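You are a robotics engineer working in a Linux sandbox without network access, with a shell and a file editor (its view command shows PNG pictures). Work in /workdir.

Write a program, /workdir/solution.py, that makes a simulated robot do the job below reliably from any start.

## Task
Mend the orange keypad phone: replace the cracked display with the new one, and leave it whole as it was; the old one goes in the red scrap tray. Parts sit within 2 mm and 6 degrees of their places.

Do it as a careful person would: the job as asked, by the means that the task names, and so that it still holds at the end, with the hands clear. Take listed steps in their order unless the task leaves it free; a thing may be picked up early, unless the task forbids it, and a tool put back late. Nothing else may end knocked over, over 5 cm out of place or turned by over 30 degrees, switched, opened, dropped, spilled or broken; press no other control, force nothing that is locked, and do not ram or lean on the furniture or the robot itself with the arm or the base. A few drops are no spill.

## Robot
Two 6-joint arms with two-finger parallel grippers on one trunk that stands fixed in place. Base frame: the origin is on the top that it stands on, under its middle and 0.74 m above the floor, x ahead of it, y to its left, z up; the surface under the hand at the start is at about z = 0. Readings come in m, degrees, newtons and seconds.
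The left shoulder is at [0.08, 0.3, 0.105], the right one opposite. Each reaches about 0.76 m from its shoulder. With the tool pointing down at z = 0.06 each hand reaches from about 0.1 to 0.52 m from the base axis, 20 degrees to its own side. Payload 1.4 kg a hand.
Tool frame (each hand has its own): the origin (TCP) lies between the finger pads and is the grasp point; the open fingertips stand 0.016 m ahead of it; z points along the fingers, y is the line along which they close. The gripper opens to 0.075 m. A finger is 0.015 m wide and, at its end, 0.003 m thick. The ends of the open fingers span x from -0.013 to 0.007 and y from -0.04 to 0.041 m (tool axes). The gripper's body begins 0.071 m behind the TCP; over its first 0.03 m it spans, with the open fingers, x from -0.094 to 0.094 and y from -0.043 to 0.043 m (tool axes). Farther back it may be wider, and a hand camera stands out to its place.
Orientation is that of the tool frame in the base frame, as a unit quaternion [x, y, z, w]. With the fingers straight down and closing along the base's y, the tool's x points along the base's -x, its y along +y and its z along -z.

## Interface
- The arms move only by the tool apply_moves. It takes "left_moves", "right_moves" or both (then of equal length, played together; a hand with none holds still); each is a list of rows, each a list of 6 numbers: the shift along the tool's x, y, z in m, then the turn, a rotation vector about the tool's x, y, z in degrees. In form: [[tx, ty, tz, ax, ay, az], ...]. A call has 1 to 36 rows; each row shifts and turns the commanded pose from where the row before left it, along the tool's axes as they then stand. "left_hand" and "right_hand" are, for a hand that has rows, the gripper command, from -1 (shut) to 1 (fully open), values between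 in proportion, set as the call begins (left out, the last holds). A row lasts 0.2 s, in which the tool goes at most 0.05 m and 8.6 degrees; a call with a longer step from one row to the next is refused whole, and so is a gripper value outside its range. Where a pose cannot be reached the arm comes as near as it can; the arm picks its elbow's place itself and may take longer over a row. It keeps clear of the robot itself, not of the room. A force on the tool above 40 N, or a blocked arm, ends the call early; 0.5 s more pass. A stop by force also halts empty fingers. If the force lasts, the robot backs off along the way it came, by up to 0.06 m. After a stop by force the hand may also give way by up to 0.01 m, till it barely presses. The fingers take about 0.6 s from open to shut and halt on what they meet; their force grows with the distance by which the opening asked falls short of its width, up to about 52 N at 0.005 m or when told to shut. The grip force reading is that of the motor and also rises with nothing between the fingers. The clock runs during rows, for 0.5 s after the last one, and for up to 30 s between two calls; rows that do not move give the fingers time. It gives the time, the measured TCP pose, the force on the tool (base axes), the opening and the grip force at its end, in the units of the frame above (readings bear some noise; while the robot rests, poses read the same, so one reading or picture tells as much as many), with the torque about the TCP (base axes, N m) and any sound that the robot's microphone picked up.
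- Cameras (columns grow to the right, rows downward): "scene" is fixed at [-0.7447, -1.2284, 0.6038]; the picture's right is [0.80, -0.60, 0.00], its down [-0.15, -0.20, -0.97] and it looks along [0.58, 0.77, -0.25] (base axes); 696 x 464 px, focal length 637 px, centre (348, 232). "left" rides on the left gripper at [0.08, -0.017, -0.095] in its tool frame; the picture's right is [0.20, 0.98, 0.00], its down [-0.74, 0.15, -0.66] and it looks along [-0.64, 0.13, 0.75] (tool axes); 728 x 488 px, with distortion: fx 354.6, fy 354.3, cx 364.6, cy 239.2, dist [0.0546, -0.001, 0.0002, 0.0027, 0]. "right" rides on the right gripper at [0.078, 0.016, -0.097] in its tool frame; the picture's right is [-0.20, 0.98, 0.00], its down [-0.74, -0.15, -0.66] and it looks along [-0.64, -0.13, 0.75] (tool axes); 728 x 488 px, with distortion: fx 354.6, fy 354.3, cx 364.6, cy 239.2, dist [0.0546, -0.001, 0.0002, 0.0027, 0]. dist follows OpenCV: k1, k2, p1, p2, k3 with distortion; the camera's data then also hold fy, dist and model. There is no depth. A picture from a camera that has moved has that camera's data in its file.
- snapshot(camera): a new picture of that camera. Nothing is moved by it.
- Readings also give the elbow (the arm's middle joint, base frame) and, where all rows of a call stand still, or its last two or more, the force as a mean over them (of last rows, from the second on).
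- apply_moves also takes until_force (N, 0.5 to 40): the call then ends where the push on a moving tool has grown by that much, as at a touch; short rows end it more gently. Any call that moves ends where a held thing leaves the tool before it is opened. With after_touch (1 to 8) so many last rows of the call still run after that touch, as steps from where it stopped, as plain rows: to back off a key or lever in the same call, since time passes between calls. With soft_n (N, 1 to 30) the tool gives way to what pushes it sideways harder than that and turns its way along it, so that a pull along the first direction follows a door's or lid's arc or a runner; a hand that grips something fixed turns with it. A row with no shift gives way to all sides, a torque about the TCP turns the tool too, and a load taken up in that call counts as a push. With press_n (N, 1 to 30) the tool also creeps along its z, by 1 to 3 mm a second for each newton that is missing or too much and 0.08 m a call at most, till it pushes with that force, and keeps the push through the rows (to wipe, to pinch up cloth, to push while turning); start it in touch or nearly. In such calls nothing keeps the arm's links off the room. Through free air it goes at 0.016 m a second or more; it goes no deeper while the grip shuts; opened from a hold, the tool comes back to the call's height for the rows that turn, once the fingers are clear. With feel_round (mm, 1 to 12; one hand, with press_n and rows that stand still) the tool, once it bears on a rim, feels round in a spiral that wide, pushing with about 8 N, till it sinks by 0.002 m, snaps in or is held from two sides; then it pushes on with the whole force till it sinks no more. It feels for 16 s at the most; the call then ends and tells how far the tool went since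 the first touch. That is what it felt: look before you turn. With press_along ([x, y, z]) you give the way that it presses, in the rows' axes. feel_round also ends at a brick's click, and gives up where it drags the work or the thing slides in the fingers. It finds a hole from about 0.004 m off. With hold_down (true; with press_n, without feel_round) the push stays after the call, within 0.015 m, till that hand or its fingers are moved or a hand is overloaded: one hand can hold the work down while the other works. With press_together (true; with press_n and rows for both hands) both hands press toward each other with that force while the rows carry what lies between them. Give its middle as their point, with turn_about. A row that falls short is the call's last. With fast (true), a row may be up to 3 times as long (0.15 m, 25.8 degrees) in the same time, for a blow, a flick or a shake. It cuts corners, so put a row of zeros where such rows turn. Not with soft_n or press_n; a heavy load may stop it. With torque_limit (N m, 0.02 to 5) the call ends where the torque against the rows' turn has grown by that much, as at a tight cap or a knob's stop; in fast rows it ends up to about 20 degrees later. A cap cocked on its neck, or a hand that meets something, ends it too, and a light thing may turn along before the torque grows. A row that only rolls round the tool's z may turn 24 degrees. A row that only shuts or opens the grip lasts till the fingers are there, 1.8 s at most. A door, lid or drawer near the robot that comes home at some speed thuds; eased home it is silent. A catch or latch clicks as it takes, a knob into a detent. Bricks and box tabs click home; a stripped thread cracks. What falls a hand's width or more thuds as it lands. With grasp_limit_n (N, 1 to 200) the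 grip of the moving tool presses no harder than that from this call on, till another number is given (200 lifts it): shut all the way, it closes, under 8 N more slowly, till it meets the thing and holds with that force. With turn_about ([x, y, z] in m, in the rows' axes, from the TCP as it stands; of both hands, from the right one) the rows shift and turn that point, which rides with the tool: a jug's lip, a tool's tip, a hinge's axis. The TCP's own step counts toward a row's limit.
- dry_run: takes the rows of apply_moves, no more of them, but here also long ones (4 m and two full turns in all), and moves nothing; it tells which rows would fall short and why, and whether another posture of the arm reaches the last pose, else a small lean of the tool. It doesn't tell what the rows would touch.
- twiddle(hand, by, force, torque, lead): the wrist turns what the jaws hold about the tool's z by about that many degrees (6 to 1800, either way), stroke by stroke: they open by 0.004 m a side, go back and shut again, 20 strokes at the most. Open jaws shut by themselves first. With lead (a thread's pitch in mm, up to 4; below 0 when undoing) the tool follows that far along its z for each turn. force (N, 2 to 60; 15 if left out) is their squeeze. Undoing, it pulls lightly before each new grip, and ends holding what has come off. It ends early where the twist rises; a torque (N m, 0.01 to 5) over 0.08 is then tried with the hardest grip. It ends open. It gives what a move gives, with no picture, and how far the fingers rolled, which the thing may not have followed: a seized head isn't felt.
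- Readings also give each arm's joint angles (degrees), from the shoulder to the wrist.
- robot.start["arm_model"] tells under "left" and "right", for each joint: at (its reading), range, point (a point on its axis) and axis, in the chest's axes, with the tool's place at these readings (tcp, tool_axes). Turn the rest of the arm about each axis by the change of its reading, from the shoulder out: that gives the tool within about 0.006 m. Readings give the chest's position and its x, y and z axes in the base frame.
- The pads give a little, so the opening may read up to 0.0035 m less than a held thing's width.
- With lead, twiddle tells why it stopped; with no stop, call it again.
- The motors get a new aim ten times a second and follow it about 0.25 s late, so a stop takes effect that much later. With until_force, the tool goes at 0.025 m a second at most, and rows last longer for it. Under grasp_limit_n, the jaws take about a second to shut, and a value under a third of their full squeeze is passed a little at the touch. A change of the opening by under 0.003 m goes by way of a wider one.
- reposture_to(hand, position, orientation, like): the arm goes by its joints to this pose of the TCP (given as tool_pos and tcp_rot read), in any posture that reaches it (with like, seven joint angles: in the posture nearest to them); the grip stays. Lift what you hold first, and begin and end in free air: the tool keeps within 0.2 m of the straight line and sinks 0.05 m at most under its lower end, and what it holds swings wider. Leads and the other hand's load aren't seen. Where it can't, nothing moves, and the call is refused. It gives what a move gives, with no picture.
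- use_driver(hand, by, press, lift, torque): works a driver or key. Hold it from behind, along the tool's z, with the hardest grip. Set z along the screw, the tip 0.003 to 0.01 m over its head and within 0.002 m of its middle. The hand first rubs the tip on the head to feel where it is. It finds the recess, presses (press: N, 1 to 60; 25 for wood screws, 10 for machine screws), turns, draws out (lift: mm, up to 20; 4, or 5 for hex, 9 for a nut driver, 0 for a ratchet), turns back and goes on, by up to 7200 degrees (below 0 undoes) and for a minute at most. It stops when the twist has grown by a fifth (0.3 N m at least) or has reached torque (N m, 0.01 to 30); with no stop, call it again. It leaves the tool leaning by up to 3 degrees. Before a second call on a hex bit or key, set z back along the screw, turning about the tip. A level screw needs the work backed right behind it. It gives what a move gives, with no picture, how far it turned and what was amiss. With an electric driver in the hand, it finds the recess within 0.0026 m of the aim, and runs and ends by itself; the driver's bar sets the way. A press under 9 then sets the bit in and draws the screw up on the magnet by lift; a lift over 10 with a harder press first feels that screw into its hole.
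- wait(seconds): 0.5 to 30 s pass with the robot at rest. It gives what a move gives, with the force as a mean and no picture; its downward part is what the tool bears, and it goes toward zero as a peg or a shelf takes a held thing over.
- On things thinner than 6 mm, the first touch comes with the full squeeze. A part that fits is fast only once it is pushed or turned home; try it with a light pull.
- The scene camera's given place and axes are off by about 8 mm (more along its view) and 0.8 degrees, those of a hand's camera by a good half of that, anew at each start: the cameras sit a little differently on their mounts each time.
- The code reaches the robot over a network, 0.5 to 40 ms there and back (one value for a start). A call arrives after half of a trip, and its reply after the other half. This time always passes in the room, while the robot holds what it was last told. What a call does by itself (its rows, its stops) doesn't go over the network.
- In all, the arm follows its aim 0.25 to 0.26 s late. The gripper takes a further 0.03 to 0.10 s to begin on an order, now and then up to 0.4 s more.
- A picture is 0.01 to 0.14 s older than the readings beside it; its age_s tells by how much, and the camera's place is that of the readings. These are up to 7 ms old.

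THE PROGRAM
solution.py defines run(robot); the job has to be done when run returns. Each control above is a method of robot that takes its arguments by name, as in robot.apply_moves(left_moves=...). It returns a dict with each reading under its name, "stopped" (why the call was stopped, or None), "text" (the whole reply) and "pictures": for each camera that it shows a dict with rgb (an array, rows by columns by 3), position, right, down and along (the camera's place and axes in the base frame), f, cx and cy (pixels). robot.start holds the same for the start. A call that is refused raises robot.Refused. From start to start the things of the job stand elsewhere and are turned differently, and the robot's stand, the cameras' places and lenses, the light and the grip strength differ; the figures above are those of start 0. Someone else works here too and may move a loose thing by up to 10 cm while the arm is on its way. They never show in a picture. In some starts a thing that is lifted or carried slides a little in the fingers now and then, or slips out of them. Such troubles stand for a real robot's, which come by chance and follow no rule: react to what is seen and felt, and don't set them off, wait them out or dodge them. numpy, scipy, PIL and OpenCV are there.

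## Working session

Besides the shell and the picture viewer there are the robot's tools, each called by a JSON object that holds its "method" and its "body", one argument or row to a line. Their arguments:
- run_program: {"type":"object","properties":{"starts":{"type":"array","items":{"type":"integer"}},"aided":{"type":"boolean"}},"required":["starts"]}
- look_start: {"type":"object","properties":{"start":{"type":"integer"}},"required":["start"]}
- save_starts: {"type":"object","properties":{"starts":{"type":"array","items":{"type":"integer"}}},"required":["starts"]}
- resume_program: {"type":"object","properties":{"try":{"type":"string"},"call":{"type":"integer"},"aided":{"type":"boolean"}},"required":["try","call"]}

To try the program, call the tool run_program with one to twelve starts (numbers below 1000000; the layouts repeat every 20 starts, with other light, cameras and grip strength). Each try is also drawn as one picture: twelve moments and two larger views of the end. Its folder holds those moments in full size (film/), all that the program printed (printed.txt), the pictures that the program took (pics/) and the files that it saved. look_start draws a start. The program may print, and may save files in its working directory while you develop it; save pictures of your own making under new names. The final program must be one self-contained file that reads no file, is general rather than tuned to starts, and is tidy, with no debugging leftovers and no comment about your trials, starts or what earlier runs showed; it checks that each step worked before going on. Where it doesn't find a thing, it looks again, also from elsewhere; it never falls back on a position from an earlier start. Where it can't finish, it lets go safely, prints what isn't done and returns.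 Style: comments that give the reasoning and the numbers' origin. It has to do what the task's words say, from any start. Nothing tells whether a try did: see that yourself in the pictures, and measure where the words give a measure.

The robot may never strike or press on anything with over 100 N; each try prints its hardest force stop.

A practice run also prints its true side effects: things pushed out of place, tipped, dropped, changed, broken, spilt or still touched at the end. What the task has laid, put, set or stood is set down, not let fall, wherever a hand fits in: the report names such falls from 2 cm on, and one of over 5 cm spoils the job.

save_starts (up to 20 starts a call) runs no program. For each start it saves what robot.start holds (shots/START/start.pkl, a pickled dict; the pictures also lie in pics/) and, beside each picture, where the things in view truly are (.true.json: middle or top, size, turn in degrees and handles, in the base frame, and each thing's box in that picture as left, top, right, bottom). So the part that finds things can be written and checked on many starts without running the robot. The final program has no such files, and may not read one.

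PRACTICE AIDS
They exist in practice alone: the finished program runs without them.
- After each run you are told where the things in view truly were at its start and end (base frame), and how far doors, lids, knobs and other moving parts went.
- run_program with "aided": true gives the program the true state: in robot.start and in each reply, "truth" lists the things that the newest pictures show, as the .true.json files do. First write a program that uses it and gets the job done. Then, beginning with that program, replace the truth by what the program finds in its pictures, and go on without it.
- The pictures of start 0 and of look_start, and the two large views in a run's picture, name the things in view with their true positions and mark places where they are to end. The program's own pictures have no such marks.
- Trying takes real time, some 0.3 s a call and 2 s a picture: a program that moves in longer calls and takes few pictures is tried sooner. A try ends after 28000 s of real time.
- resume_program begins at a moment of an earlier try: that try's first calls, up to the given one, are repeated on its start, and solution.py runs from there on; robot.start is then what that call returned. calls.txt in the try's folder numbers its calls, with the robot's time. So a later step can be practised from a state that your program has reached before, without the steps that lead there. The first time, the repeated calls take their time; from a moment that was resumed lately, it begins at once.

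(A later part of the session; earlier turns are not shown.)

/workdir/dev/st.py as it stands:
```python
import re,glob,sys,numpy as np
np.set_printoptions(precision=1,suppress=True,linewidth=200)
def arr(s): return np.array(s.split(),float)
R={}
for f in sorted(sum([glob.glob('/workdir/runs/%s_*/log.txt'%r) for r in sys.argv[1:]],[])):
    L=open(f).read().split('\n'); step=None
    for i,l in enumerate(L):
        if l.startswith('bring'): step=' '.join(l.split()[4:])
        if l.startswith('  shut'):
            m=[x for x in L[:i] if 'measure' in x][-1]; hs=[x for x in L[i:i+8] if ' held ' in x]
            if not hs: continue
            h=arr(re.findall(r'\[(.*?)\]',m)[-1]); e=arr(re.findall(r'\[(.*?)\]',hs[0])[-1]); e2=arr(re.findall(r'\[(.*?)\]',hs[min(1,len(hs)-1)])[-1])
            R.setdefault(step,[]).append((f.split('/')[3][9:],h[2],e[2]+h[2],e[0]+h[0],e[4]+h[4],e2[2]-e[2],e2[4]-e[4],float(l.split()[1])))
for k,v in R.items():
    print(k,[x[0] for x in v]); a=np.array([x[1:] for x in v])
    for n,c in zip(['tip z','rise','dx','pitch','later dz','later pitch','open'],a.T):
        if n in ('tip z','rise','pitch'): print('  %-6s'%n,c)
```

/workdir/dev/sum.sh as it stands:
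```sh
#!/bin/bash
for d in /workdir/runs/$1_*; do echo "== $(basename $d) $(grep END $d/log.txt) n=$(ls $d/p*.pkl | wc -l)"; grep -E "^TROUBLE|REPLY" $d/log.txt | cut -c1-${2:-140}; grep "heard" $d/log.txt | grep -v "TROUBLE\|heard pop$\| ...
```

{"method": "run_program", "body": {
  "starts": [26,32,33,34,35,36,37,39,40,42,43,45]
}}

```text
start 26: the program ran to its end; ended at 294 s after 254 calls; force stops 0; side effects: none; picture: runs/028_start26/film.png
truly, at the start (base frame, m): new display middle [0.248, 0.011, 0.016], turned -69.0 degrees; white key mat middle [0.284, 0.188, 0.038], turned -90.0 degrees; green keypad phone body middle [0.308, 0.188, 0.031], turned -90.0 degrees; steel display retainer middle [0.329, 0.188, 0.037], turned -90.0 degrees; orange front cover middle [0.308, 0.188, 0.036], turned -90.0 degrees; cracked display middle [0.332, 0.188, 0.036], turned -90.0 degrees; silver shield cover middle [0.379, -0.221, 0.013], turned -90.0 degrees; stripped grey chassis middle [0.323, -0.352, 0.027], turned -90.0 degrees; beige parts board middle [0.308, 0.348, 0.007], turned -90.0 degrees; round gold buzzer motor middle [0.309, -0.227, 0.016], turned -90.0 degrees; white parts board middle [0.323, -0.187, 0.007], turned -90.0 degrees; square camera module middle [0.309, -0.179, 0.018], turned -90.0 degrees; phone rebuild leaflet middle [0.577, -0.352, 0.133], turned -90.0 degrees; teal logic board middle [0.363, -0.141, 0.016], turned -90.0 degrees; black ringer speaker middle [0.263, -0.209, 0.016], turned -90.0 degrees; blue earphone socket middle [0.309, -0.131, 0.017], turned -90.0 degrees
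truly, at the end (base frame, m): new display middle [0.332, 0.188, 0.036], turned -90.0 degrees; white key mat middle [0.284, 0.188, 0.038], turned -89.0 degrees; green keypad phone body middle [0.308, 0.188, 0.031], turned -90.0 degrees; steel display retainer middle [0.329, 0.188, 0.037], turned -90.0 degrees; orange front cover middle [0.308, 0.188, 0.036], turned -90.0 degrees; cracked display middle [0.379, 0.035, 0.006], turned -91.0 degrees; scrap tray top [0.378, 0.038, 0.004], turned -90.0 degrees; stripped grey chassis middle [0.323, -0.352, 0.027], turned -90.0 degrees; silver shield cover middle [0.379, -0.221, 0.013], turned -90.0 degrees; round gold buzzer motor middle [0.309, -0.227, 0.016], turned -90.0 degrees; white parts board middle [0.323, -0.187, 0.007], turned -90.0 degrees; square camera module middle [0.309, -0.179, 0.018], turned -90.0 degrees; phone rebuild leaflet middle [0.577, -0.352, 0.133], turned -90.0 degrees; teal logic board middle [0.363, -0.141, 0.016], turned -90.0 degrees; black ringer speaker middle [0.263, -0.209, 0.016], turned -90.0 degrees; beige parts board middle [0.308, 0.348, 0.007], turned -90.0 degrees
Done: the phone has its new display, and the cracked one lies in the scrap tray.

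start 32: the program ran to its end; ended at 284 s after 248 calls; force stops 0; side effects: none; picture: runs/028_start32/film.png
truly, at the start (base frame, m): new display middle [0.257, 0.083, 0.016], turned -63.0 degrees; white key mat middle [0.284, 0.188, 0.038], turned -90.0 degrees; green keypad phone body middle [0.308, 0.188, 0.031], turned -90.0 degrees; orange front cover middle [0.308, 0.188, 0.036], turned -90.0 degrees; cracked display middle [0.332, 0.188, 0.036], turned -90.0 degrees; scrap tray top [0.378, 0.038, 0.004], turned -90.0 degrees; stripped grey chassis middle [0.323, -0.352, 0.027], turned -90.0 degrees; silver shield cover middle [0.379, -0.221, 0.013], turned -90.0 degrees; beige parts board middle [0.308, 0.348, 0.007], turned -90.0 degrees; round gold buzzer motor middle [0.309, -0.227, 0.016], turned -90.0 degrees; white parts board middle [0.323, -0.187, 0.007], turned -90.0 degrees; phone rebuild leaflet middle [0.577, -0.352, 0.133], turned -90.0 degrees; teal logic board middle [0.363, -0.141, 0.016], turned -90.0 degrees; keypad phone leaflet middle [0.589, 0.188, 0.133], turned -93.0 degrees; green port board middle [0.263, -0.145, 0.016], turned -90.0 degrees; grey parts board middle [0.323, -0.517, 0.009], turned -90.0 degrees
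truly, at the end (base frame, m): new display middle [0.332, 0.188, 0.036], turned -90.0 degrees; white key mat middle [0.284, 0.188, 0.038], turned -89.0 degrees; green keypad phone body middle [0.308, 0.188, 0.031], turned -90.0 degrees; steel display retainer middle [0.329, 0.188, 0.037], turned -90.0 degrees; orange front cover middle [0.308, 0.188, 0.036], turned -90.0 degrees; cracked display middle [0.378, 0.039, 0.006], turned -90.0 degrees; scrap tray top [0.378, 0.038, 0.004], turned -90.0 degrees; stripped grey chassis middle [0.323, -0.352, 0.027], turned -90.0 degrees; silver shield cover middle [0.379, -0.221, 0.013], turned -90.0 degrees; round gold buzzer motor middle [0.309, -0.227, 0.016], turned -90.0 degrees; black spares board middle [0.257, 0.083, 0.007], turned -63.0 degrees; white parts board middle [0.323, -0.187, 0.007], turned -90.0 degrees; phone rebuild leaflet middle [0.577, -0.352, 0.133], turned -90.0 degrees; teal logic board middle [0.363, -0.141, 0.016], turned -90.0 degrees; beige parts board middle [0.308, 0.348, 0.007], turned -90.0 degrees; red scrap tray middle [0.378, 0.038, 0.01], turned -90.0 degrees
Done: the phone has its new display, and the cracked one lies in the scrap tray.

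start 33: the program ran to its end; ended at 281 s after 251 calls; force stops 0; side effects: none; picture: runs/028_start33/film.png
truly, at the start (base frame, m): new display middle [0.201, 0.046, 0.016], turned -85.0 degrees; white key mat middle [0.234, 0.188, 0.038], turned -90.0 degrees; green keypad phone body middle [0.258, 0.188, 0.031], turned -90.0 degrees; orange front cover middle [0.258, 0.188, 0.036], turned -90.0 degrees; cracked display middle [0.282, 0.188, 0.036], turned -90.0 degrees; scrap tray top [0.328, 0.038, 0.004], turned -90.0 degrees; keypad phone leaflet middle [0.511, 0.254, 0.133], turned -89.0 degrees; phone rebuild leaflet middle [0.527, -0.352, 0.133], turned -90.0 degrees; silver shield cover middle [0.329, -0.221, 0.013], turned -90.0 degrees; stripped grey chassis middle [0.273, -0.352, 0.027], turned -90.0 degrees; beige parts board middle [0.258, 0.348, 0.007], turned -90.0 degrees; white parts board middle [0.273, -0.187, 0.007], turned -90.0 degrees; blue earphone socket middle [0.259, -0.131, 0.017], turned -90.0 degrees; green port board middle [0.213, -0.145, 0.016], turned -90.0 degrees; grey parts board middle [0.273, -0.517, 0.009], turned -90.0 degrees; red scrap tray middle [0.328, 0.038, 0.01], turned -90.0 degrees
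truly, at the end (base frame, m): new display middle [0.282, 0.188, 0.036], turned -90.0 degrees; white key mat middle [0.234, 0.188, 0.038], turned -90.0 degrees; green keypad phone body middle [0.258, 0.188, 0.031], turned -90.0 degrees; steel display retainer middle [0.279, 0.188, 0.037], turned -90.0 degrees; orange front cover middle [0.258, 0.188, 0.036], turned -90.0 degrees; cracked display middle [0.33, 0.039, 0.006], turned -90.0 degrees; scrap tray top [0.328, 0.038, 0.004], turned -90.0 degrees; phone rebuild leaflet middle [0.527, -0.352, 0.133], turned -90.0 degrees; silver shield cover middle [0.329, -0.221, 0.013], turned -90.0 degrees; stripped grey chassis middle [0.273, -0.352, 0.027], turned -90.0 degrees; black spares board middle [0.201, 0.046, 0.007], turned -85.0 degrees; beige parts board middle [0.258, 0.348, 0.007], turned -90.0 degrees; red scrap tray middle [0.328, 0.038, 0.01], turned -90.0 degrees; white parts board middle [0.273, -0.187, 0.007], turned -90.0 degrees; blue earphone socket middle [0.259, -0.131, 0.017], turned -90.0 degrees; keypad phone leaflet middle [0.511, 0.254, 0.133], turned -89.0 degrees
Done: the phone has its new display, and the cracked one lies in the scrap tray.

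start 34: the program ran to its end; ended at 294 s after 251 calls; force stops 0; side effects: none; picture: runs/028_start34/film.png
truly, at the start (base frame, m): new display middle [0.255, 0.128, 0.016], turned -73.0 degrees; white key mat middle [0.284, 0.288, 0.038], turned -90.0 degrees; green keypad phone body middle [0.308, 0.288, 0.031], turned -90.0 degrees; steel display retainer middle [0.329, 0.288, 0.037], turned -90.0 degrees; orange front cover middle [0.308, 0.288, 0.036], turned -90.0 degrees; cracked display middle [0.332, 0.288, 0.036], turned -90.0 degrees; scrap tray top [0.378, 0.138, 0.004], turned -90.0 degrees; stripped grey chassis middle [0.323, -0.252, 0.027], turned -90.0 degrees; phone rebuild leaflet middle [0.577, -0.252, 0.133], turned -90.0 degrees; grey parts board middle [0.323, -0.417, 0.009], turned -90.0 degrees; keypad phone leaflet middle [0.588, 0.349, 0.133], turned -98.0 degrees; red scrap tray middle [0.378, 0.138, 0.01], turned -90.0 degrees; beige parts board middle [0.308, 0.448, 0.007], turned -90.0 degrees; silver shield cover middle [0.379, -0.121, 0.013], turned -90.0 degrees; black spares board middle [0.255, 0.128, 0.007], turned -73.0 degrees; white parts board middle [0.323, -0.087, 0.007], turned -90.0 degrees
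truly, at the end (base frame, m): new display middle [0.332, 0.288, 0.036], turned -90.0 degrees; white key mat middle [0.284, 0.288, 0.038], turned -90.0 degrees; green keypad phone body middle [0.308, 0.288, 0.031], turned -90.0 degrees; steel display retainer middle [0.329, 0.288, 0.037], turned -91.0 degrees; orange front cover middle [0.308, 0.288, 0.036], turned -90.0 degrees; cracked display middle [0.382, 0.14, 0.006], turned -90.0 degrees; scrap tray top [0.378, 0.138, 0.004], turned -90.0 degrees; stripped grey chassis middle [0.323, -0.252, 0.027], turned -90.0 degrees; phone rebuild leaflet middle [0.577, -0.252, 0.133], turned -90.0 degrees; grey parts board middle [0.323, -0.417, 0.009], turned -90.0 degrees; beige parts board middle [0.308, 0.448, 0.007], turned -90.0 degrees; red scrap tray middle [0.378, 0.138, 0.01], turned -90.0 degrees; black spares board middle [0.255, 0.128, 0.007], turned -73.0 degrees; silver shield cover middle [0.379, -0.121, 0.013], turned -90.0 degrees; white parts board middle [0.323, -0.087, 0.007], turned -90.0 degrees; black ringer speaker middle [0.263, -0.109, 0.016], turned -90.0 degrees
Done: the phone has its new display, and the cracked one lies in the scrap tray.

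start 35: the program ran to its end; ended at 291 s after 256 calls; force stops 0; side effects: none; picture: runs/028_start35/film.png
truly, at the start (base frame, m): new display middle [0.225, 0.126, 0.016], turned -81.0 degrees; white key mat middle [0.284, 0.238, 0.038], turned -90.0 degrees; steel display retainer middle [0.329, 0.238, 0.037], turned -90.0 degrees; orange front cover middle [0.308, 0.238, 0.036], turned -90.0 degrees; cracked display middle [0.332, 0.238, 0.036], turned -90.0 degrees; scrap tray top [0.378, 0.088, 0.004], turned -90.0 degrees; stripped grey chassis middle [0.323, -0.302, 0.027], turned -90.0 degrees; silver shield cover middle [0.379, -0.171, 0.013], turned -90.0 degrees; beige parts board middle [0.308, 0.398, 0.007], turned -90.0 degrees; phone rebuild leaflet middle [0.577, -0.302, 0.133], turned -90.0 degrees; keypad phone leaflet middle [0.598, 0.22, 0.133], turned -84.0 degrees; white parts board middle [0.323, -0.137, 0.007], turned -90.0 degrees; square camera module middle [0.309, -0.129, 0.018], turned -90.0 degrees; black ringer speaker middle [0.263, -0.159, 0.016], turned -90.0 degrees; grey parts board middle [0.323, -0.467, 0.009], turned -90.0 degrees; teal logic board middle [0.363, -0.091, 0.016], turned -90.0 degrees
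truly, at the end (base frame, m): new display middle [0.332, 0.238, 0.036], turned -90.0 degrees; white key mat middle [0.284, 0.238, 0.038], turned -90.0 degrees; steel display retainer middle [0.329, 0.238, 0.037], turned -90.0 degrees; orange front cover middle [0.308, 0.238, 0.036], turned -90.0 degrees; cracked display middle [0.385, 0.087, 0.006], turned -90.0 degrees; scrap tray top [0.378, 0.088, 0.004], turned -90.0 degrees; stripped grey chassis middle [0.323, -0.302, 0.027], turned -90.0 degrees; silver shield cover middle [0.379, -0.171, 0.013], turned -90.0 degrees; phone rebuild leaflet middle [0.577, -0.302, 0.133], turned -90.0 degrees; black spares board middle [0.225, 0.126, 0.007], turned -81.0 degrees; beige parts board middle [0.308, 0.398, 0.007], turned -90.0 degrees; red scrap tray middle [0.378, 0.088, 0.01], turned -90.0 degrees; white parts board middle [0.323, -0.137, 0.007], turned -90.0 degrees; square camera module middle [0.309, -0.129, 0.018], turned -90.0 degrees; black ringer speaker middle [0.263, -0.159, 0.016], turned -90.0 degrees; grey parts board middle [0.323, -0.467, 0.009], turned -90.0 degrees
Done: the phone has its new display, and the cracked one lies in the scrap tray.

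start 36: the program ran to its end; ended at 285 s after 248 calls; force stops 0; side effects: none; picture: runs/028_start36/film.png
truly, at the start (base frame, m): new display middle [0.149, 0.057, 0.016], turned -120.0 degrees; white key mat middle [0.234, 0.188, 0.038], turned -90.0 degrees; orange front cover middle [0.258, 0.188, 0.036], turned -90.0 degrees; cracked display middle [0.282, 0.188, 0.036], turned -90.0 degrees; scrap tray top [0.328, 0.038, 0.004], turned -90.0 degrees; phone rebuild leaflet middle [0.527, -0.352, 0.133], turned -90.0 degrees; silver shield cover middle [0.329, -0.221, 0.013], turned -90.0 degrees; stripped grey chassis middle [0.273, -0.352, 0.027], turned -90.0 degrees; beige parts board middle [0.258, 0.348, 0.007], turned -90.0 degrees; teal logic board middle [0.313, -0.141, 0.016], turned -90.0 degrees; white parts board middle [0.273, -0.187, 0.007], turned -90.0 degrees; square camera module middle [0.259, -0.179, 0.018], turned -90.0 degrees; black ringer speaker middle [0.213, -0.209, 0.016], turned -90.0 degrees; keypad phone leaflet middle [0.568, 0.12, 0.133], turned -91.0 degrees; green port board middle [0.213, -0.145, 0.016], turned -90.0 degrees; grey parts board middle [0.273, -0.517, 0.009], turned -90.0 degrees
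truly, at the end (base frame, m): new display middle [0.282, 0.188, 0.036], turned -90.0 degrees; white key mat middle [0.234, 0.188, 0.038], turned -90.0 degrees; steel display retainer middle [0.279, 0.188, 0.037], turned -90.0 degrees; orange front cover middle [0.258, 0.188, 0.036], turned -90.0 degrees; cracked display middle [0.331, 0.041, 0.006], turned -90.0 degrees; scrap tray top [0.328, 0.038, 0.004], turned -90.0 degrees; phone rebuild leaflet middle [0.527, -0.352, 0.133], turned -90.0 degrees; silver shield cover middle [0.329, -0.221, 0.013], turned -90.0 degrees; stripped grey chassis middle [0.273, -0.352, 0.027], turned -90.0 degrees; beige parts board middle [0.258, 0.348, 0.007], turned -90.0 degrees; red scrap tray middle [0.328, 0.038, 0.01], turned -90.0 degrees; teal logic board middle [0.313, -0.141, 0.016], turned -90.0 degrees; black spares board middle [0.149, 0.057, 0.007], turned -120.0 degrees; white parts board middle [0.273, -0.187, 0.007], turned -90.0 degrees; square camera module middle [0.259, -0.179, 0.018], turned -90.0 degrees; black ringer speaker middle [0.213, -0.209, 0.016], turned -90.0 degrees
Done: the phone has its new display, and the cracked one lies in the scrap tray.

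start 37: the program ran to its end; ended at 298 s after 256 calls; force stops 0; side effects: none; picture: runs/028_start37/film.png
truly, at the start (base frame, m): new display middle [0.207, 0.083, 0.016], turned -88.0 degrees; white key mat middle [0.234, 0.288, 0.038], turned -90.0 degrees; green keypad phone body middle [0.258, 0.288, 0.031], turned -90.0 degrees; orange front cover middle [0.258, 0.288, 0.036], turned -90.0 degrees; cracked display middle [0.282, 0.288, 0.036], turned -90.0 degrees; scrap tray top [0.337, 0.185, 0.004], turned 117.0 degrees; phone rebuild leaflet middle [0.527, -0.252, 0.133], turned -90.0 degrees; keypad phone leaflet middle [0.548, 0.242, 0.133], turned -86.0 degrees; stripped grey chassis middle [0.273, -0.252, 0.027], turned -90.0 degrees; red scrap tray middle [0.337, 0.185, 0.01], turned 117.0 degrees; grey parts board middle [0.273, -0.417, 0.009], turned -90.0 degrees; beige parts board middle [0.258, 0.448, 0.007], turned -90.0 degrees; slim black battery middle [0.197, -0.417, 0.017], turned 0.0 degrees; white parts board middle [0.273, -0.087, 0.007], turned -90.0 degrees; square camera module middle [0.259, -0.079, 0.018], turned -90.0 degrees; teal logic board middle [0.313, -0.041, 0.016], turned -90.0 degrees
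truly, at the end (base frame, m): new display middle [0.282, 0.288, 0.036], turned -90.0 degrees; white key mat middle [0.234, 0.288, 0.038], turned -90.0 degrees; green keypad phone body middle [0.258, 0.288, 0.031], turned -90.0 degrees; steel display retainer middle [0.279, 0.288, 0.037], turned -90.0 degrees; orange front cover middle [0.258, 0.288, 0.036], turned -90.0 degrees; cracked display middle [0.339, 0.184, 0.006], turned -90.0 degrees; scrap tray top [0.337, 0.185, 0.004], turned 117.0 degrees; phone rebuild leaflet middle [0.527, -0.252, 0.133], turned -90.0 degrees; stripped grey chassis middle [0.273, -0.252, 0.027], turned -90.0 degrees; red scrap tray middle [0.337, 0.185, 0.01], turned 117.0 degrees; beige parts board middle [0.258, 0.448, 0.007], turned -90.0 degrees; grey parts board middle [0.273, -0.417, 0.009], turned -90.0 degrees; black spares board middle [0.207, 0.083, 0.007], turned -88.0 degrees; slim black battery middle [0.197, -0.417, 0.017], turned 0.0 degrees; white parts board middle [0.273, -0.087, 0.007], turned -90.0 degrees; square camera module middle [0.259, -0.079, 0.018], turned -90.0 degrees
Done: the phone has its new display, and the cracked one lies in the scrap tray.

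start 39: the program ran to its end; ended at 298 s after 260 calls; force stops 0; side effects: none; picture: runs/028_start39/film.png
truly, at the start (base frame, m): new display middle [0.199, 0.172, 0.016], turned -95.0 degrees; white key mat middle [0.234, 0.288, 0.038], turned -90.0 degrees; green keypad phone body middle [0.258, 0.288, 0.031], turned -90.0 degrees; orange front cover middle [0.258, 0.288, 0.036], turned -90.0 degrees; cracked display middle [0.282, 0.288, 0.036], turned -90.0 degrees; scrap tray top [0.323, 0.182, 0.004], turned -71.0 degrees; phone rebuild leaflet middle [0.527, -0.252, 0.133], turned -90.0 degrees; keypad phone leaflet middle [0.523, 0.228, 0.133], turned -91.0 degrees; stripped grey chassis middle [0.273, -0.252, 0.027], turned -90.0 degrees; red scrap tray middle [0.323, 0.182, 0.01], turned -71.0 degrees; grey parts board middle [0.273, -0.417, 0.009], turned -90.0 degrees; silver shield cover middle [0.329, -0.121, 0.013], turned -90.0 degrees; beige parts board middle [0.258, 0.448, 0.007], turned -90.0 degrees; round gold buzzer motor middle [0.259, -0.127, 0.016], turned -90.0 degrees; black spares board middle [0.199, 0.172, 0.007], turned -95.0 degrees; white parts board middle [0.273, -0.087, 0.007], turned -90.0 degrees
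truly, at the end (base frame, m): new display middle [0.282, 0.288, 0.036], turned -90.0 degrees; white key mat middle [0.234, 0.288, 0.038], turned -90.0 degrees; green keypad phone body middle [0.258, 0.288, 0.031], turned -90.0 degrees; steel display retainer middle [0.279, 0.288, 0.037], turned -90.0 degrees; orange front cover middle [0.258, 0.288, 0.036], turned -90.0 degrees; cracked display middle [0.323, 0.182, 0.006], turned -90.0 degrees; scrap tray top [0.323, 0.182, 0.004], turned -71.0 degrees; phone rebuild leaflet middle [0.527, -0.252, 0.133], turned -90.0 degrees; stripped grey chassis middle [0.273, -0.252, 0.027], turned -90.0 degrees; red scrap tray middle [0.323, 0.182, 0.01], turned -71.0 degrees; black spares board middle [0.199, 0.172, 0.007], turned -95.0 degrees; beige parts board middle [0.258, 0.448, 0.007], turned -90.0 degrees; grey parts board middle [0.273, -0.417, 0.009], turned -90.0 degrees; silver shield cover middle [0.329, -0.121, 0.013], turned -90.0 degrees; round gold buzzer motor middle [0.259, -0.127, 0.016], turned -90.0 degrees; keypad phone leaflet middle [0.523, 0.228, 0.133], turned -91.0 degrees
Done: the phone has its new display, and the cracked one lies in the scrap tray.

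start 40: the program ran to its end; ended at 279 s after 249 calls; force stops 0; side effects: none; picture: runs/028_start40/film.png
truly, at the start (base frame, m): new display middle [0.157, 0.071, 0.016], turned -86.0 degrees; white key mat middle [0.184, 0.188, 0.038], turned -90.0 degrees; green keypad phone body middle [0.208, 0.188, 0.031], turned -90.0 degrees; orange front cover middle [0.208, 0.188, 0.036], turned -90.0 degrees; cracked display middle [0.232, 0.188, 0.036], turned -90.0 degrees; silver shield cover middle [0.279, -0.221, 0.013], turned -90.0 degrees; stripped grey chassis middle [0.223, -0.352, 0.027], turned -90.0 degrees; round gold buzzer motor middle [0.209, -0.227, 0.016], turned -90.0 degrees; phone rebuild leaflet middle [0.477, -0.352, 0.133], turned -90.0 degrees; white parts board middle [0.223, -0.187, 0.007], turned -90.0 degrees; keypad phone leaflet middle [0.511, 0.15, 0.133], turned -85.0 degrees; teal logic board middle [0.263, -0.141, 0.016], turned -90.0 degrees; beige parts board middle [0.208, 0.348, 0.007], turned -90.0 degrees; grey parts board middle [0.223, -0.517, 0.009], turned -90.0 degrees; slim black battery middle [0.147, -0.517, 0.017], turned 0.0 degrees; red scrap tray middle [0.278, 0.038, 0.01], turned -90.0 degrees
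truly, at the end (base frame, m): new display middle [0.232, 0.188, 0.036], turned -90.0 degrees; white key mat middle [0.184, 0.188, 0.038], turned -90.0 degrees; green keypad phone body middle [0.208, 0.188, 0.031], turned -90.0 degrees; steel display retainer middle [0.229, 0.188, 0.037], turned -90.0 degrees; orange front cover middle [0.208, 0.188, 0.036], turned -90.0 degrees; cracked display middle [0.279, 0.039, 0.006], turned -90.0 degrees; scrap tray top [0.278, 0.038, 0.004], turned -90.0 degrees; silver shield cover middle [0.279, -0.221, 0.013], turned -90.0 degrees; stripped grey chassis middle [0.223, -0.352, 0.027], turned -90.0 degrees; round gold buzzer motor middle [0.209, -0.227, 0.016], turned -90.0 degrees; black spares board middle [0.157, 0.071, 0.007], turned -86.0 degrees; phone rebuild leaflet middle [0.477, -0.352, 0.133], turned -90.0 degrees; white parts board middle [0.223, -0.187, 0.007], turned -90.0 degrees; teal logic board middle [0.263, -0.141, 0.016], turned -90.0 degrees; beige parts board middle [0.208, 0.348, 0.007], turned -90.0 degrees; red scrap tray middle [0.278, 0.038, 0.01], turned -90.0 degrees
Done: the phone has its new display, and the cracked one lies in the scrap tray.

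start 42: the program ran to its end; ended at 284 s after 242 calls; force stops 0; side effects: none; picture: runs/028_start42/film.png
truly, at the start (base frame, m): new display middle [0.165, 0.096, 0.016], turned -107.0 degrees; white key mat middle [0.234, 0.188, 0.038], turned -90.0 degrees; green keypad phone body middle [0.258, 0.188, 0.031], turned -90.0 degrees; orange front cover middle [0.258, 0.188, 0.036], turned -90.0 degrees; cracked display middle [0.282, 0.188, 0.036], turned -90.0 degrees; scrap tray top [0.328, 0.038, 0.004], turned -90.0 degrees; phone rebuild leaflet middle [0.527, -0.352, 0.133], turned -90.0 degrees; silver shield cover middle [0.329, -0.221, 0.013], turned -90.0 degrees; keypad phone leaflet middle [0.538, 0.23, 0.133], turned -90.0 degrees; stripped grey chassis middle [0.273, -0.352, 0.027], turned -90.0 degrees; beige parts board middle [0.258, 0.348, 0.007], turned -90.0 degrees; round gold buzzer motor middle [0.259, -0.227, 0.016], turned -90.0 degrees; teal logic board middle [0.313, -0.141, 0.016], turned -90.0 degrees; white parts board middle [0.273, -0.187, 0.007], turned -90.0 degrees; grey parts board middle [0.273, -0.517, 0.009], turned -90.0 degrees; red scrap tray middle [0.328, 0.038, 0.01], turned -90.0 degrees
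truly, at the end (base frame, m): new display middle [0.282, 0.188, 0.036], turned -90.0 degrees; white key mat middle [0.234, 0.188, 0.038], turned -90.0 degrees; green keypad phone body middle [0.258, 0.188, 0.031], turned -90.0 degrees; steel display retainer middle [0.279, 0.188, 0.037], turned -90.0 degrees; orange front cover middle [0.258, 0.188, 0.036], turned -90.0 degrees; cracked display middle [0.329, 0.041, 0.006], turned -90.0 degrees; scrap tray top [0.328, 0.038, 0.004], turned -90.0 degrees; phone rebuild leaflet middle [0.527, -0.352, 0.133], turned -90.0 degrees; silver shield cover middle [0.329, -0.221, 0.013], turned -90.0 degrees; stripped grey chassis middle [0.273, -0.352, 0.027], turned -90.0 degrees; black spares board middle [0.165, 0.096, 0.007], turned -107.0 degrees; round gold buzzer motor middle [0.259, -0.227, 0.016], turned -90.0 degrees; beige parts board middle [0.258, 0.348, 0.007], turned -90.0 degrees; teal logic board middle [0.313, -0.141, 0.016], turned -90.0 degrees; red scrap tray middle [0.328, 0.038, 0.01], turned -90.0 degrees; white parts board middle [0.273, -0.187, 0.007], turned -90.0 degrees
Done: the phone has its new display, and the cracked one lies in the scrap tray.

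start 43: the program ran to its end; ended at 292 s after 251 calls; force stops 0; side effects: none; picture: runs/028_start43/film.png
truly, at the start (base frame, m): new display middle [0.149, 0.2, 0.016], turned -99.0 degrees; white key mat middle [0.234, 0.288, 0.038], turned -90.0 degrees; green keypad phone body middle [0.258, 0.288, 0.031], turned -90.0 degrees; orange front cover middle [0.258, 0.288, 0.036], turned -90.0 degrees; cracked display middle [0.282, 0.288, 0.036], turned -90.0 degrees; scrap tray top [0.328, 0.138, 0.004], turned -90.0 degrees; keypad phone leaflet middle [0.529, 0.296, 0.133], turned -83.0 degrees; phone rebuild leaflet middle [0.527, -0.252, 0.133], turned -90.0 degrees; stripped grey chassis middle [0.273, -0.252, 0.027], turned -90.0 degrees; red scrap tray middle [0.328, 0.138, 0.01], turned -90.0 degrees; grey parts board middle [0.273, -0.417, 0.009], turned -90.0 degrees; silver shield cover middle [0.329, -0.121, 0.013], turned -90.0 degrees; beige parts board middle [0.258, 0.448, 0.007], turned -90.0 degrees; white parts board middle [0.273, -0.087, 0.007], turned -90.0 degrees; black spares board middle [0.149, 0.2, 0.007], turned -99.0 degrees; blue earphone socket middle [0.259, -0.031, 0.017], turned -90.0 degrees
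truly, at the end (base frame, m): new display middle [0.282, 0.288, 0.036], turned -90.0 degrees; white key mat middle [0.234, 0.288, 0.038], turned -90.0 degrees; green keypad phone body middle [0.258, 0.288, 0.031], turned -90.0 degrees; steel display retainer middle [0.279, 0.288, 0.037], turned -90.0 degrees; orange front cover middle [0.258, 0.288, 0.036], turned -90.0 degrees; cracked display middle [0.331, 0.137, 0.006], turned -90.0 degrees; scrap tray top [0.328, 0.138, 0.004], turned -90.0 degrees; phone rebuild leaflet middle [0.527, -0.252, 0.133], turned -90.0 degrees; stripped grey chassis middle [0.273, -0.252, 0.027], turned -90.0 degrees; black spares board middle [0.149, 0.2, 0.007], turned -99.0 degrees; beige parts board middle [0.258, 0.448, 0.007], turned -90.0 degrees; red scrap tray middle [0.328, 0.138, 0.01], turned -90.0 degrees; grey parts board middle [0.273, -0.417, 0.009], turned -90.0 degrees; silver shield cover middle [0.329, -0.121, 0.013], turned -90.0 degrees; keypad phone leaflet middle [0.529, 0.296, 0.133], turned -83.0 degrees; white parts board middle [0.273, -0.087, 0.007], turned -90.0 degrees
Done: the phone has its new display, and the cracked one lies in the scrap tray.

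start 45: the program ran to its end; ended at 300 s after 261 calls; force stops 0; side effects: none; picture: runs/028_start45/film.png
truly, at the start (base frame, m): new display middle [0.128, 0.148, 0.016], turned -103.0 degrees; white key mat middle [0.184, 0.238, 0.038], turned -90.0 degrees; orange front cover middle [0.208, 0.238, 0.036], turned -90.0 degrees; cracked display middle [0.232, 0.238, 0.036], turned -90.0 degrees; scrap tray top [0.278, 0.088, 0.004], turned -90.0 degrees; stripped grey chassis middle [0.223, -0.302, 0.027], turned -90.0 degrees; keypad phone leaflet middle [0.451, 0.35, 0.133], turned -89.0 degrees; phone rebuild leaflet middle [0.477, -0.302, 0.133], turned -90.0 degrees; silver shield cover middle [0.279, -0.171, 0.013], turned -90.0 degrees; beige parts board middle [0.208, 0.398, 0.007], turned -90.0 degrees; white parts board middle [0.223, -0.137, 0.007], turned -90.0 degrees; square camera module middle [0.209, -0.129, 0.018], turned -90.0 degrees; black ringer speaker middle [0.163, -0.159, 0.016], turned -90.0 degrees; grey parts board middle [0.223, -0.467, 0.009], turned -90.0 degrees; teal logic board middle [0.263, -0.091, 0.016], turned -90.0 degrees; red scrap tray middle [0.278, 0.088, 0.01], turned -90.0 degrees
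truly, at the end (base frame, m): new display middle [0.232, 0.238, 0.036], turned -90.0 degrees; white key mat middle [0.184, 0.238, 0.038], turned -89.0 degrees; steel display retainer middle [0.229, 0.238, 0.037], turned -90.0 degrees; orange front cover middle [0.208, 0.238, 0.036], turned -90.0 degrees; cracked display middle [0.281, 0.091, 0.006], turned -90.0 degrees; scrap tray top [0.278, 0.088, 0.004], turned -90.0 degrees; stripped grey chassis middle [0.223, -0.302, 0.027], turned -90.0 degrees; black spares board middle [0.128, 0.148, 0.007], turned -103.0 degrees; phone rebuild leaflet middle [0.477, -0.302, 0.133], turned -90.0 degrees; silver shield cover middle [0.279, -0.171, 0.013], turned -90.0 degrees; beige parts board middle [0.208, 0.398, 0.007], turned -90.0 degrees; red scrap tray middle [0.278, 0.088, 0.01], turned -90.0 degrees; white parts board middle [0.223, -0.137, 0.007], turned -90.0 degrees; square camera module middle [0.209, -0.129, 0.018], turned -90.0 degrees; black ringer speaker middle [0.163, -0.159, 0.016], turned -90.0 degrees; grey parts board middle [0.223, -0.467, 0.009], turned -90.0 degrees
Done: the phone has its new display, and the cracked one lies in the scrap tray.
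```

```bash
cd /workdir; mkdir -p dev/v2; cp dev/{core,things,hand,job,dbg}.py dev/v2/; dev/sum.sh 028 | cut -c1-220; python3 dev/st.py 028 | grep -v pitch
```

```text
== 028_start26 END t=294 real=462 n=53
dis 0.23/1.10 dis 0.20/0.49f ret 0.49/0.83 ret 0.48/0.93f mat 1.05/1.42 mat 0.87/1.47f cov 0.39/1.24 cov 0.44/1.65f 
== 028_start32 END t=284 real=435 n=48
dis 0.46/1.54 dis 0.14/0.79f ret 0.43/-0.23 ret 0.28/-0.31f mat 0.36/0.83 mat 0.45/0.11f cov 0.35/0.40 cov 0.13/0.03f 
== 028_start33 END t=281 real=443 n=52
dis 0.29/1.12 dis 0.18/0.72f ret 0.59/-0.58 ret 0.46/-0.51f mat 0.94/1.20 mat 0.31/-0.17f cov 0.49/0.26 cov 0.30/0.09f 
== 028_start34 END t=294 real=480 n=54
dis 0.32/0.45 dis 0.22/0.29f ret 1.29/4.08 ret 0.21/0.09 ret 0.20/0.09f mat 0.48/0.67 mat 0.15/0.64f cov 0.49/0.65 cov 0.38/0.70f 
== 028_start35 END t=291 real=459 n=55
  REPLY 1 {'head pan, tilt': [22.4, 55.8]}
  REPLY 2 {'head pan, tilt': [22.4, 55.8]}
  REPLY 3 {'head pan, tilt': [22.4, 55.8]}
  REPLY 5 {'head pan, tilt': [22.4, 55.8]}
  REPLY 8 {'head pan, tilt': [22.4, 55.8]}
  REPLY 11 {'head pan, tilt': [22.4, 55.8]}
  REPLY 14 {'head pan, tilt': [22.4, 55.8]}
  REPLY 17 {'head pan, tilt': [22.4, 55.8]}
  REPLY 20 {'head pan, tilt': [22.4, 55.8]}
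  REPLY 23 {'head pan, tilt': [22.4, 55.8]}
  REPLY 26 {'head pan, tilt': [22.4, 55.8]}
  REPLY 29 {'head pan, tilt': [22.4, 55.8]}
  REPLY 32 {'head pan, tilt': [22.4, 55.8]}
  REPLY 33 {'head pan, tilt': [22.4, 55.8]}
  REPLY 34 {'head pan, tilt': [22.4, 55.8]}
  REPLY 35 {'head pan, tilt': [22.4, 55.8]}
  REPLY 36 {'head pan, tilt': [22.4, 55.8]}
  REPLY 37 {'head pan, tilt': [22.4, 55.8]}
  REPLY 38 {'head pan, tilt': [22.4, 55.8]}
  REPLY 39 {'head pan, tilt': [22.4, 55.8]}
  REPLY 40 {'head pan, tilt': [22.4, 55.8]}
  REPLY 42 {'head pan, tilt': [22.4, 55.8]}
  REPLY 43 {'head pan, tilt': [22.4, 55.8], 'heard': 'pop'}
  REPLY 46 {'head pan, tilt': [22.4, 55.8]}
  REPLY 48 {'head pan, tilt': [22.4, 55.8]}
  REPLY 49 {'head pan, tilt': [22.4, 55.8]}
  REPLY 50 {'head pan, tilt': [22.4, 55.8]}
  REPLY 51 {'head pan, tilt': [22.4, 55.8]}
  REPLY 52 {'head pan, tilt': [22.4, 55.8]}
  REPLY 53 {'head pan, tilt': [22.4, 55.8]}
  REPLY 55 {'head pan, tilt': [22.4, 55.8]}
  REPLY 58 {'head pan, tilt': [22.4, 55.8]}
  REPLY 61 {'head pan, tilt': [22.4, 55.8]}
  REPLY 62 {'head pan, tilt': [22.4, 55.8]}
  REPLY 63 {'head pan, tilt': [22.4, 55.8]}
  REPLY 64 {'head pan, tilt': [22.4, 55.8]}
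  REPLY 65 {'head pan, tilt': [22.4, 55.8]}
  REPLY 66 {'head pan, tilt': [22.4, 55.8]}
  REPLY 67 {'head pan, tilt': [22.4, 55.8]}
  REPLY 68 {'head pan, tilt': [22.4, 55.8]}
  REPLY 70 {'head pan, tilt': [22.4, 55.8]}
  REPLY 71 {'head pan, tilt': [22.4, 55.8]}
  REPLY 74 {'head pan, tilt': [22.4, 55.8]}
  REPLY 76 {'head pan, tilt': [22.4, 55.8]}
  REPLY 77 {'head pan, tilt': [22.4, 55.8]}
  REPLY 78 {'head pan, tilt': [22.4, 55.8]}
  REPLY 79 {'head pan, tilt': [22.4, 55.8]}
  REPLY 80 {'head pan, tilt': [22.4, 55.8]}
  REPLY 81 {'head pan, tilt': [22.4, 55.8]}
  REPLY 82 {'head pan, tilt': [22.4, 55.8]}
  REPLY 84 {'head pan, tilt': [22.4, 55.8]}
  REPLY 87 {'head pan, tilt': [22.4, 55.8]}
  REPLY 90 {'head pan, tilt': [22.4, 55.8]}
  REPLY 91 {'head pan, tilt': [22.4, 55.8]}
  REPLY 92 {'head pan, tilt': [22.4, 55.8]}
  REPLY 93 {'head pan, tilt': [22.4, 55.8]}
  REPLY 95 {'head pan, tilt': [22.4, 55.8]}
  REPLY 96 {'head pan, tilt': [22.4, 55.8], 'heard': 'pop'}
  REPLY 99 {'head pan, tilt': [22.4, 55.8]}
  REPLY 101 {'head pan, tilt': [22.4, 55.8]}
  REPLY 102 {'head pan, tilt': [22.4, 55.8]}
  REPLY 103 {'head pan, tilt': [22.4, 55.8]}
  REPLY 104 {'head pan, tilt': [22.4, 55.8]}
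  REPLY 105 {'head pan, tilt': [22.4, 55.8]}
  REPLY 106 {'head pan, tilt': [22.4, 55.8]}
  REPLY 107 {'head pan, tilt': [22.4, 55.8]}
  REPLY 108 {'head pan, tilt': [22.4, 55.8]}
  REPLY 110 {'head pan, tilt': [22.4, 55.8]}
  REPLY 113 {'head pan, tilt': [22.4, 55.8]}
  REPLY 116 {'head pan, tilt': [22.4, 55.8]}
  REPLY 117 {'head pan, tilt': [22.4, 55.8]}
  REPLY 118 {'head pan, tilt': [22.4, 55.8]}
  REPLY 119 {'head pan, tilt': [22.4, 55.8]}
  REPLY 120 {'head pan, tilt': [22.4, 55.8]}
  REPLY 122 {'head pan, tilt': [22.4, 55.8]}
  REPLY 123 {'head pan, tilt': [22.4, 55.8]}
  REPLY 126 {'head pan, tilt': [22.4, 55.8]}
  REPLY 128 {'head pan, tilt': [22.4, 55.8]}
  REPLY 129 {'head pan, tilt': [22.4, 55.8]}
  REPLY 130 {'head pan, tilt': [22.4, 55.8]}
  REPLY 131 {'head pan, tilt': [22.4, 55.8]}
  REPLY 132 {'head pan, tilt': [22.4, 55.8]}
  REPLY 133 {'head pan, tilt': [22.4, 55.8]}
  REPLY 135 {'head pan, tilt': [22.4, 55.8]}
  REPLY 138 {'head pan, tilt': [22.4, 55.8]}
  REPLY 141 {'head pan, tilt': [22.4, 55.8]}
  REPLY 142 {'head pan, tilt': [22.4, 55.8]}
  REPLY 143 {'head pan, tilt': [22.4, 55.8]}
  REPLY 144 {'head pan, tilt': [22.4, 55.8]}
  REPLY 145 {'head pan, tilt': [22.4, 55.8]}
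  REPLY 147 {'head pan, tilt': [22.4, 55.8]}
  REPLY 148 {'head pan, tilt': [22.4, 55.8]}
  REPLY 149 {'head pan, tilt': [22.4, 55.8]}
  REPLY 151 {'head pan, tilt': [22.4, 55.8]}
  REPLY 152 {'head pan, tilt': [22.4, 55.8]}
  REPLY 154 {'head pan, tilt': [22.4, 55.8]}
  REPLY 156 {'head pan, tilt': [22.4, 55.8]}
  REPLY 157 {'head pan, tilt': [22.4, 55.8]}
  REPLY 158 {'head pan, tilt': [22.4, 55.8]}
  REPLY 160 {'head pan, tilt': [22.4, 55.8]}
  REPLY 161 {'head pan, tilt': [22.4, 55.8]}
  REPLY 162 {'head pan, tilt': [22.4, 55.8]}
  REPLY 163 {'head pan, tilt': [22.4, 55.8]}
  REPLY 165 {'head pan, tilt': [22.4, 55.8]}
  REPLY 168 {'head pan, tilt': [22.4, 55.8]}
  REPLY 171 {'head pan, tilt': [22.4, 55.8]}
  REPLY 172 {'head pan, tilt': [22.4, 55.8]}
  REPLY 173 {'head pan, tilt': [22.4, 55.8]}
  REPLY 174 {'head pan, tilt': [22.4, 55.8]}
  REPLY 175 {'head pan, tilt': [22.4, 55.8]}
  REPLY 176 {'head pan, tilt': [22.4, 55.8]}
  REPLY 178 {'head pan, tilt': [22.4, 55.8]}
  REPLY 179 {'head pan, tilt': [22.4, 55.8]}
  REPLY 181 {'head pan, tilt': [22.4, 55.8]}
  REPLY 183 {'head pan, tilt': [22.4, 55.8]}
  REPLY 184 {'head pan, tilt': [22.4, 55.8]}
  REPLY 185 {'head pan, tilt': [22.4, 55.8]}
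  REPLY 186 {'head pan, tilt': [22.4, 55.8], 'heard': 'snap'}
  REPLY 188 {'head pan, tilt': [22.4, 55.8]}
  REPLY 189 {'head pan, tilt': [22.4, 55.8]}
  REPLY 190 {'head pan, tilt': [22.4, 55.8]}
  REPLY 191 {'head pan, tilt': [22.4, 55.8]}
  REPLY 192 {'head pan, tilt': [22.4, 55.8]}
  REPLY 194 {'head pan, tilt': [22.4, 55.8]}
  REPLY 197 {'head pan, tilt': [22.4, 55.8]}
  REPLY 200 {'head pan, tilt': [22.4, 55.8]}
  REPLY 201 {'head pan, tilt': [22.4, 55.8]}
  REPLY 202 {'head pan, tilt': [22.4, 55.8]}
  REPLY 203 {'head pan, tilt': [22.4, 55.8]}
  REPLY 204 {'head pan, tilt': [22.4, 55.8]}
  REPLY 206 {'head pan, tilt': [22.4, 55.8]}
  REPLY 207 {'head pan, tilt': [22.4, 55.8]}
  REPLY 209 {'head pan, tilt': [22.4, 55.8]}
  REPLY 211 {'head pan, tilt': [22.4, 55.8]}
  REPLY 212 {'head pan, tilt': [22.4, 55.8]}
  REPLY 214 {'head pan, tilt': [22.4, 55.8]}
  REPLY 215 {'head pan, tilt': [22.4, 55.8]}
  REPLY 216 {'head pan, tilt': [22.4, 55.8]}
  REPLY 217 {'head pan, tilt': [22.4, 55.8]}
  REPLY 219 {'head pan, tilt': [22.4, 55.8]}
  REPLY 222 {'head pan, tilt': [22.4, 55.8]}
  REPLY 225 {'head pan, tilt': [22.4, 55.8]}
  REPLY 228 {'head pan, tilt': [22.4, 55.8]}
  REPLY 231 {'head pan, tilt': [22.4, 55.8]}
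  REPLY 232 {'head pan, tilt': [22.4, 55.8]}
  REPLY 233 {'head pan, tilt': [22.4, 55.8]}
  REPLY 234 {'head pan, tilt': [22.4, 55.8]}
  REPLY 235 {'head pan, tilt': [22.4, 55.8]}
  REPLY 237 {'head pan, tilt': [22.4, 55.8]}
  REPLY 238 {'head pan, tilt': [22.4, 55.8]}
  REPLY 240 {'head pan, tilt': [22.4, 55.8]}
  REPLY 242 {'head pan, tilt': [22.4, 55.8]}
  REPLY 243 {'head pan, tilt': [22.4, 55.8]}
  REPLY 244 {'head pan, tilt': [22.4, 55.8]}
  REPLY 245 {'head pan, tilt': [22.4, 55.8], 'heard': 'snap'}
  REPLY 247 {'head pan, tilt': [22.4, 55.8]}
  REPLY 248 {'head pan, tilt': [22.4, 55.8]}
  REPLY 249 {'head pan, tilt': [22.4, 55.8]}
  REPLY 250 {'head pan, tilt': [22.4, 55.8]}
  REPLY 251 {'head pan, tilt': [22.4, 55.8]}
  REPLY 253 {'head pan, tilt': [22.4, 55.8]}
  REPLY 255 {'head pan, tilt': [22.4, 55.8]}
  REPLY 256 {'head pan, tilt': [22.4, 55.8]}
  REPLY 43 {'head pan, tilt': [22.4, 55.8], 'heard': 'pop'}
  REPLY 96 {'head pan, tilt': [22.4, 55.8], 'heard': 'pop'}
  REPLY 186 {'head pan, tilt': [22.4, 55.8], 'heard': 'snap'}
  REPLY 245 {'head pan, tilt': [22.4, 55.8], 'heard': 'snap'}
dis 0.36/1.22 dis 0.24/0.29f ret 0.43/-0.39 ret 0.24/-0.33f mat 0.23/0.95 mat 0.24/0.03f cov 0.28/0.50 cov 0.27/0.08f 
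== 028_start36 END t=285 real=476 n=52
dis 0.42/0.47 dis 0.37/0.00f ret 0.10/0.07 ret 0.16/0.24f mat 0.49/1.87 mat 0.29/1.26 mat 0.13/0.54f cov 0.32/0.74 cov 0.26/0.41f 
== 028_start37 END t=298 real=496 n=53
dis 0.33/0.15 dis 0.32/-0.08f ret 0.16/0.18 ret 0.41/-0.26f mat 0.26/0.47 mat 0.16/0.36f cov 0.22/0.68 cov 0.25/0.33f 
== 028_start39 END t=298 real=486 n=54
dis 0.35/0.28 dis 0.32/0.14f ret 0.12/0.74 ret 0.22/0.54f mat 0.15/1.19 mat 0.27/0.75f cov 0.46/0.85 cov 0.25/0.96f 
== 028_start40 END t=279 real=458 n=52
dis 0.37/0.50 dis 0.28/0.15f ret 0.20/0.01 ret 0.12/-0.01f mat 0.19/0.79 mat 0.25/0.50f cov 0.42/0.92 cov 0.34/0.58f 
== 028_start42 END t=284 real=464 n=49
dis 0.75/0.71 dis 0.56/0.49f ret 0.62/-0.66 ret 0.41/-0.57f mat 0.75/0.10 mat 0.56/-0.04f cov 0.51/0.59 cov 0.36/0.52f 
== 028_start43 END t=292 real=477 n=55
dis 0.43/0.21 dis 0.42/0.18f ret 0.30/-0.19 ret 0.26/-0.31f mat 0.59/0.45 mat 0.41/-0.09f cov 0.34/0.17 cov 0.35/-0.01f 
== 028_start45 END t=300 real=481 n=53
dis 0.52/0.73 dis 0.06/0.52f ret 0.32/-0.14 ret 0.32/-0.40f mat 0.29/0.91 mat 0.47/0.32f cov 0.50/0.20 cov 0.36/0.49f 
front cover parts board ['26', '32', '33', '34', '35', '36', '37', '39', '40', '42', '43', '45']
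  tip z  [1.8 1.9 1.8 2.1 1.9 2.1 2.4 1.9 2.5 2.2 1.6 2.3]
  rise   [-0.5  0.1  0.3 -0.1  0.1  0.3  0.4 -0.2  1.4  0.7  0.3  0.5]
key mat parts board ['26', '32', '33', '34', '35', '36', '37', '39', '40', '42', '43', '45']
  tip z  [1.5 1.5 1.5 1.5 1.2 1.3 1.6 1.2 0.5 1.2 0.7 1.1]
  rise   [ 0.1  0.   0.4  0.6  0.3  0.7  0.7  0.3 -0.2  0.4  0.3  0.3]
retainer parts board ['26', '32', '33', '34', '35', '36', '37', '39', '40', '42', '43', '45']
  tip z  [1.9 2.  2.1 1.7 2.4 1.7 2.  2.5 1.7 2.1 1.8 2.5]
  rise   [-0.2  0.1  0.2  0.1  0.4  0.1  0.3  1.   0.5  0.2  0.2  0.3]
cracked display scrap tray ['26', '32', '33', '34', '35', '36', '37', '39', '40', '42', '43', '45']
  tip z  [0.8 0.5 1.2 1.2 0.8 1.1 0.7 0.8 0.8 0.6 1.4 0.5]
  rise   [0.1 0.7 0.9 0.6 0.4 0.2 0.2 0.  0.6 0.3 0.7 0.2]
new display orange phone ['26', '32', '33', '34', '35', '36', '37', '39', '40', '42', '43', '45']
  tip z  [0.9 1.4 1.1 1.3 1.1 1.4 1.2 1.3 0.8 1.2 1.3 1.1]
  rise   [ 0.3  0.7  0.3  0.4 -0.2  0.4 -0.1 -0.1  0.3 -0.2 -0.2  0.1]
retainer orange phone ['26', '32', '33', '34', '35', '36', '37', '39', '40', '42', '43', '45']
  tip z  [1.7 1.8 2.2 1.4 2.1 1.9 2.  1.4 1.9 2.  1.7 1.7]
  rise   [ 0.6  0.9 -0.1  0.5  1.3  1.1  1.9  1.4  0.5  1.6  0.9 -0.9]
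key mat orange phone ['26', '32', '33', '34', '35', '36', '37', '39', '40', '42', '43', '45']
  tip z  [1.  0.7 0.5 1.6 1.3 0.6 1.3 1.4 1.4 1.5 1.  1.3]
  rise   [ 0.7  1.2 -0.2  1.   1.3  1.7  0.8  2.5  1.1  1.   1.5  2.1]
front cover orange phone ['26', '32', '33', '34', '35', '36', '37', '39', '40', '42', '43', '45']
  tip z  [2.5 2.1 1.4 1.5 1.7 1.7 1.9 1.8 1.5 2.  2.1 1.5]
  rise   [ 0.7  0.3  0.2  0.9  1.5  0.7  0.6  0.3  0.3  0.   0.1 -0.2]
```

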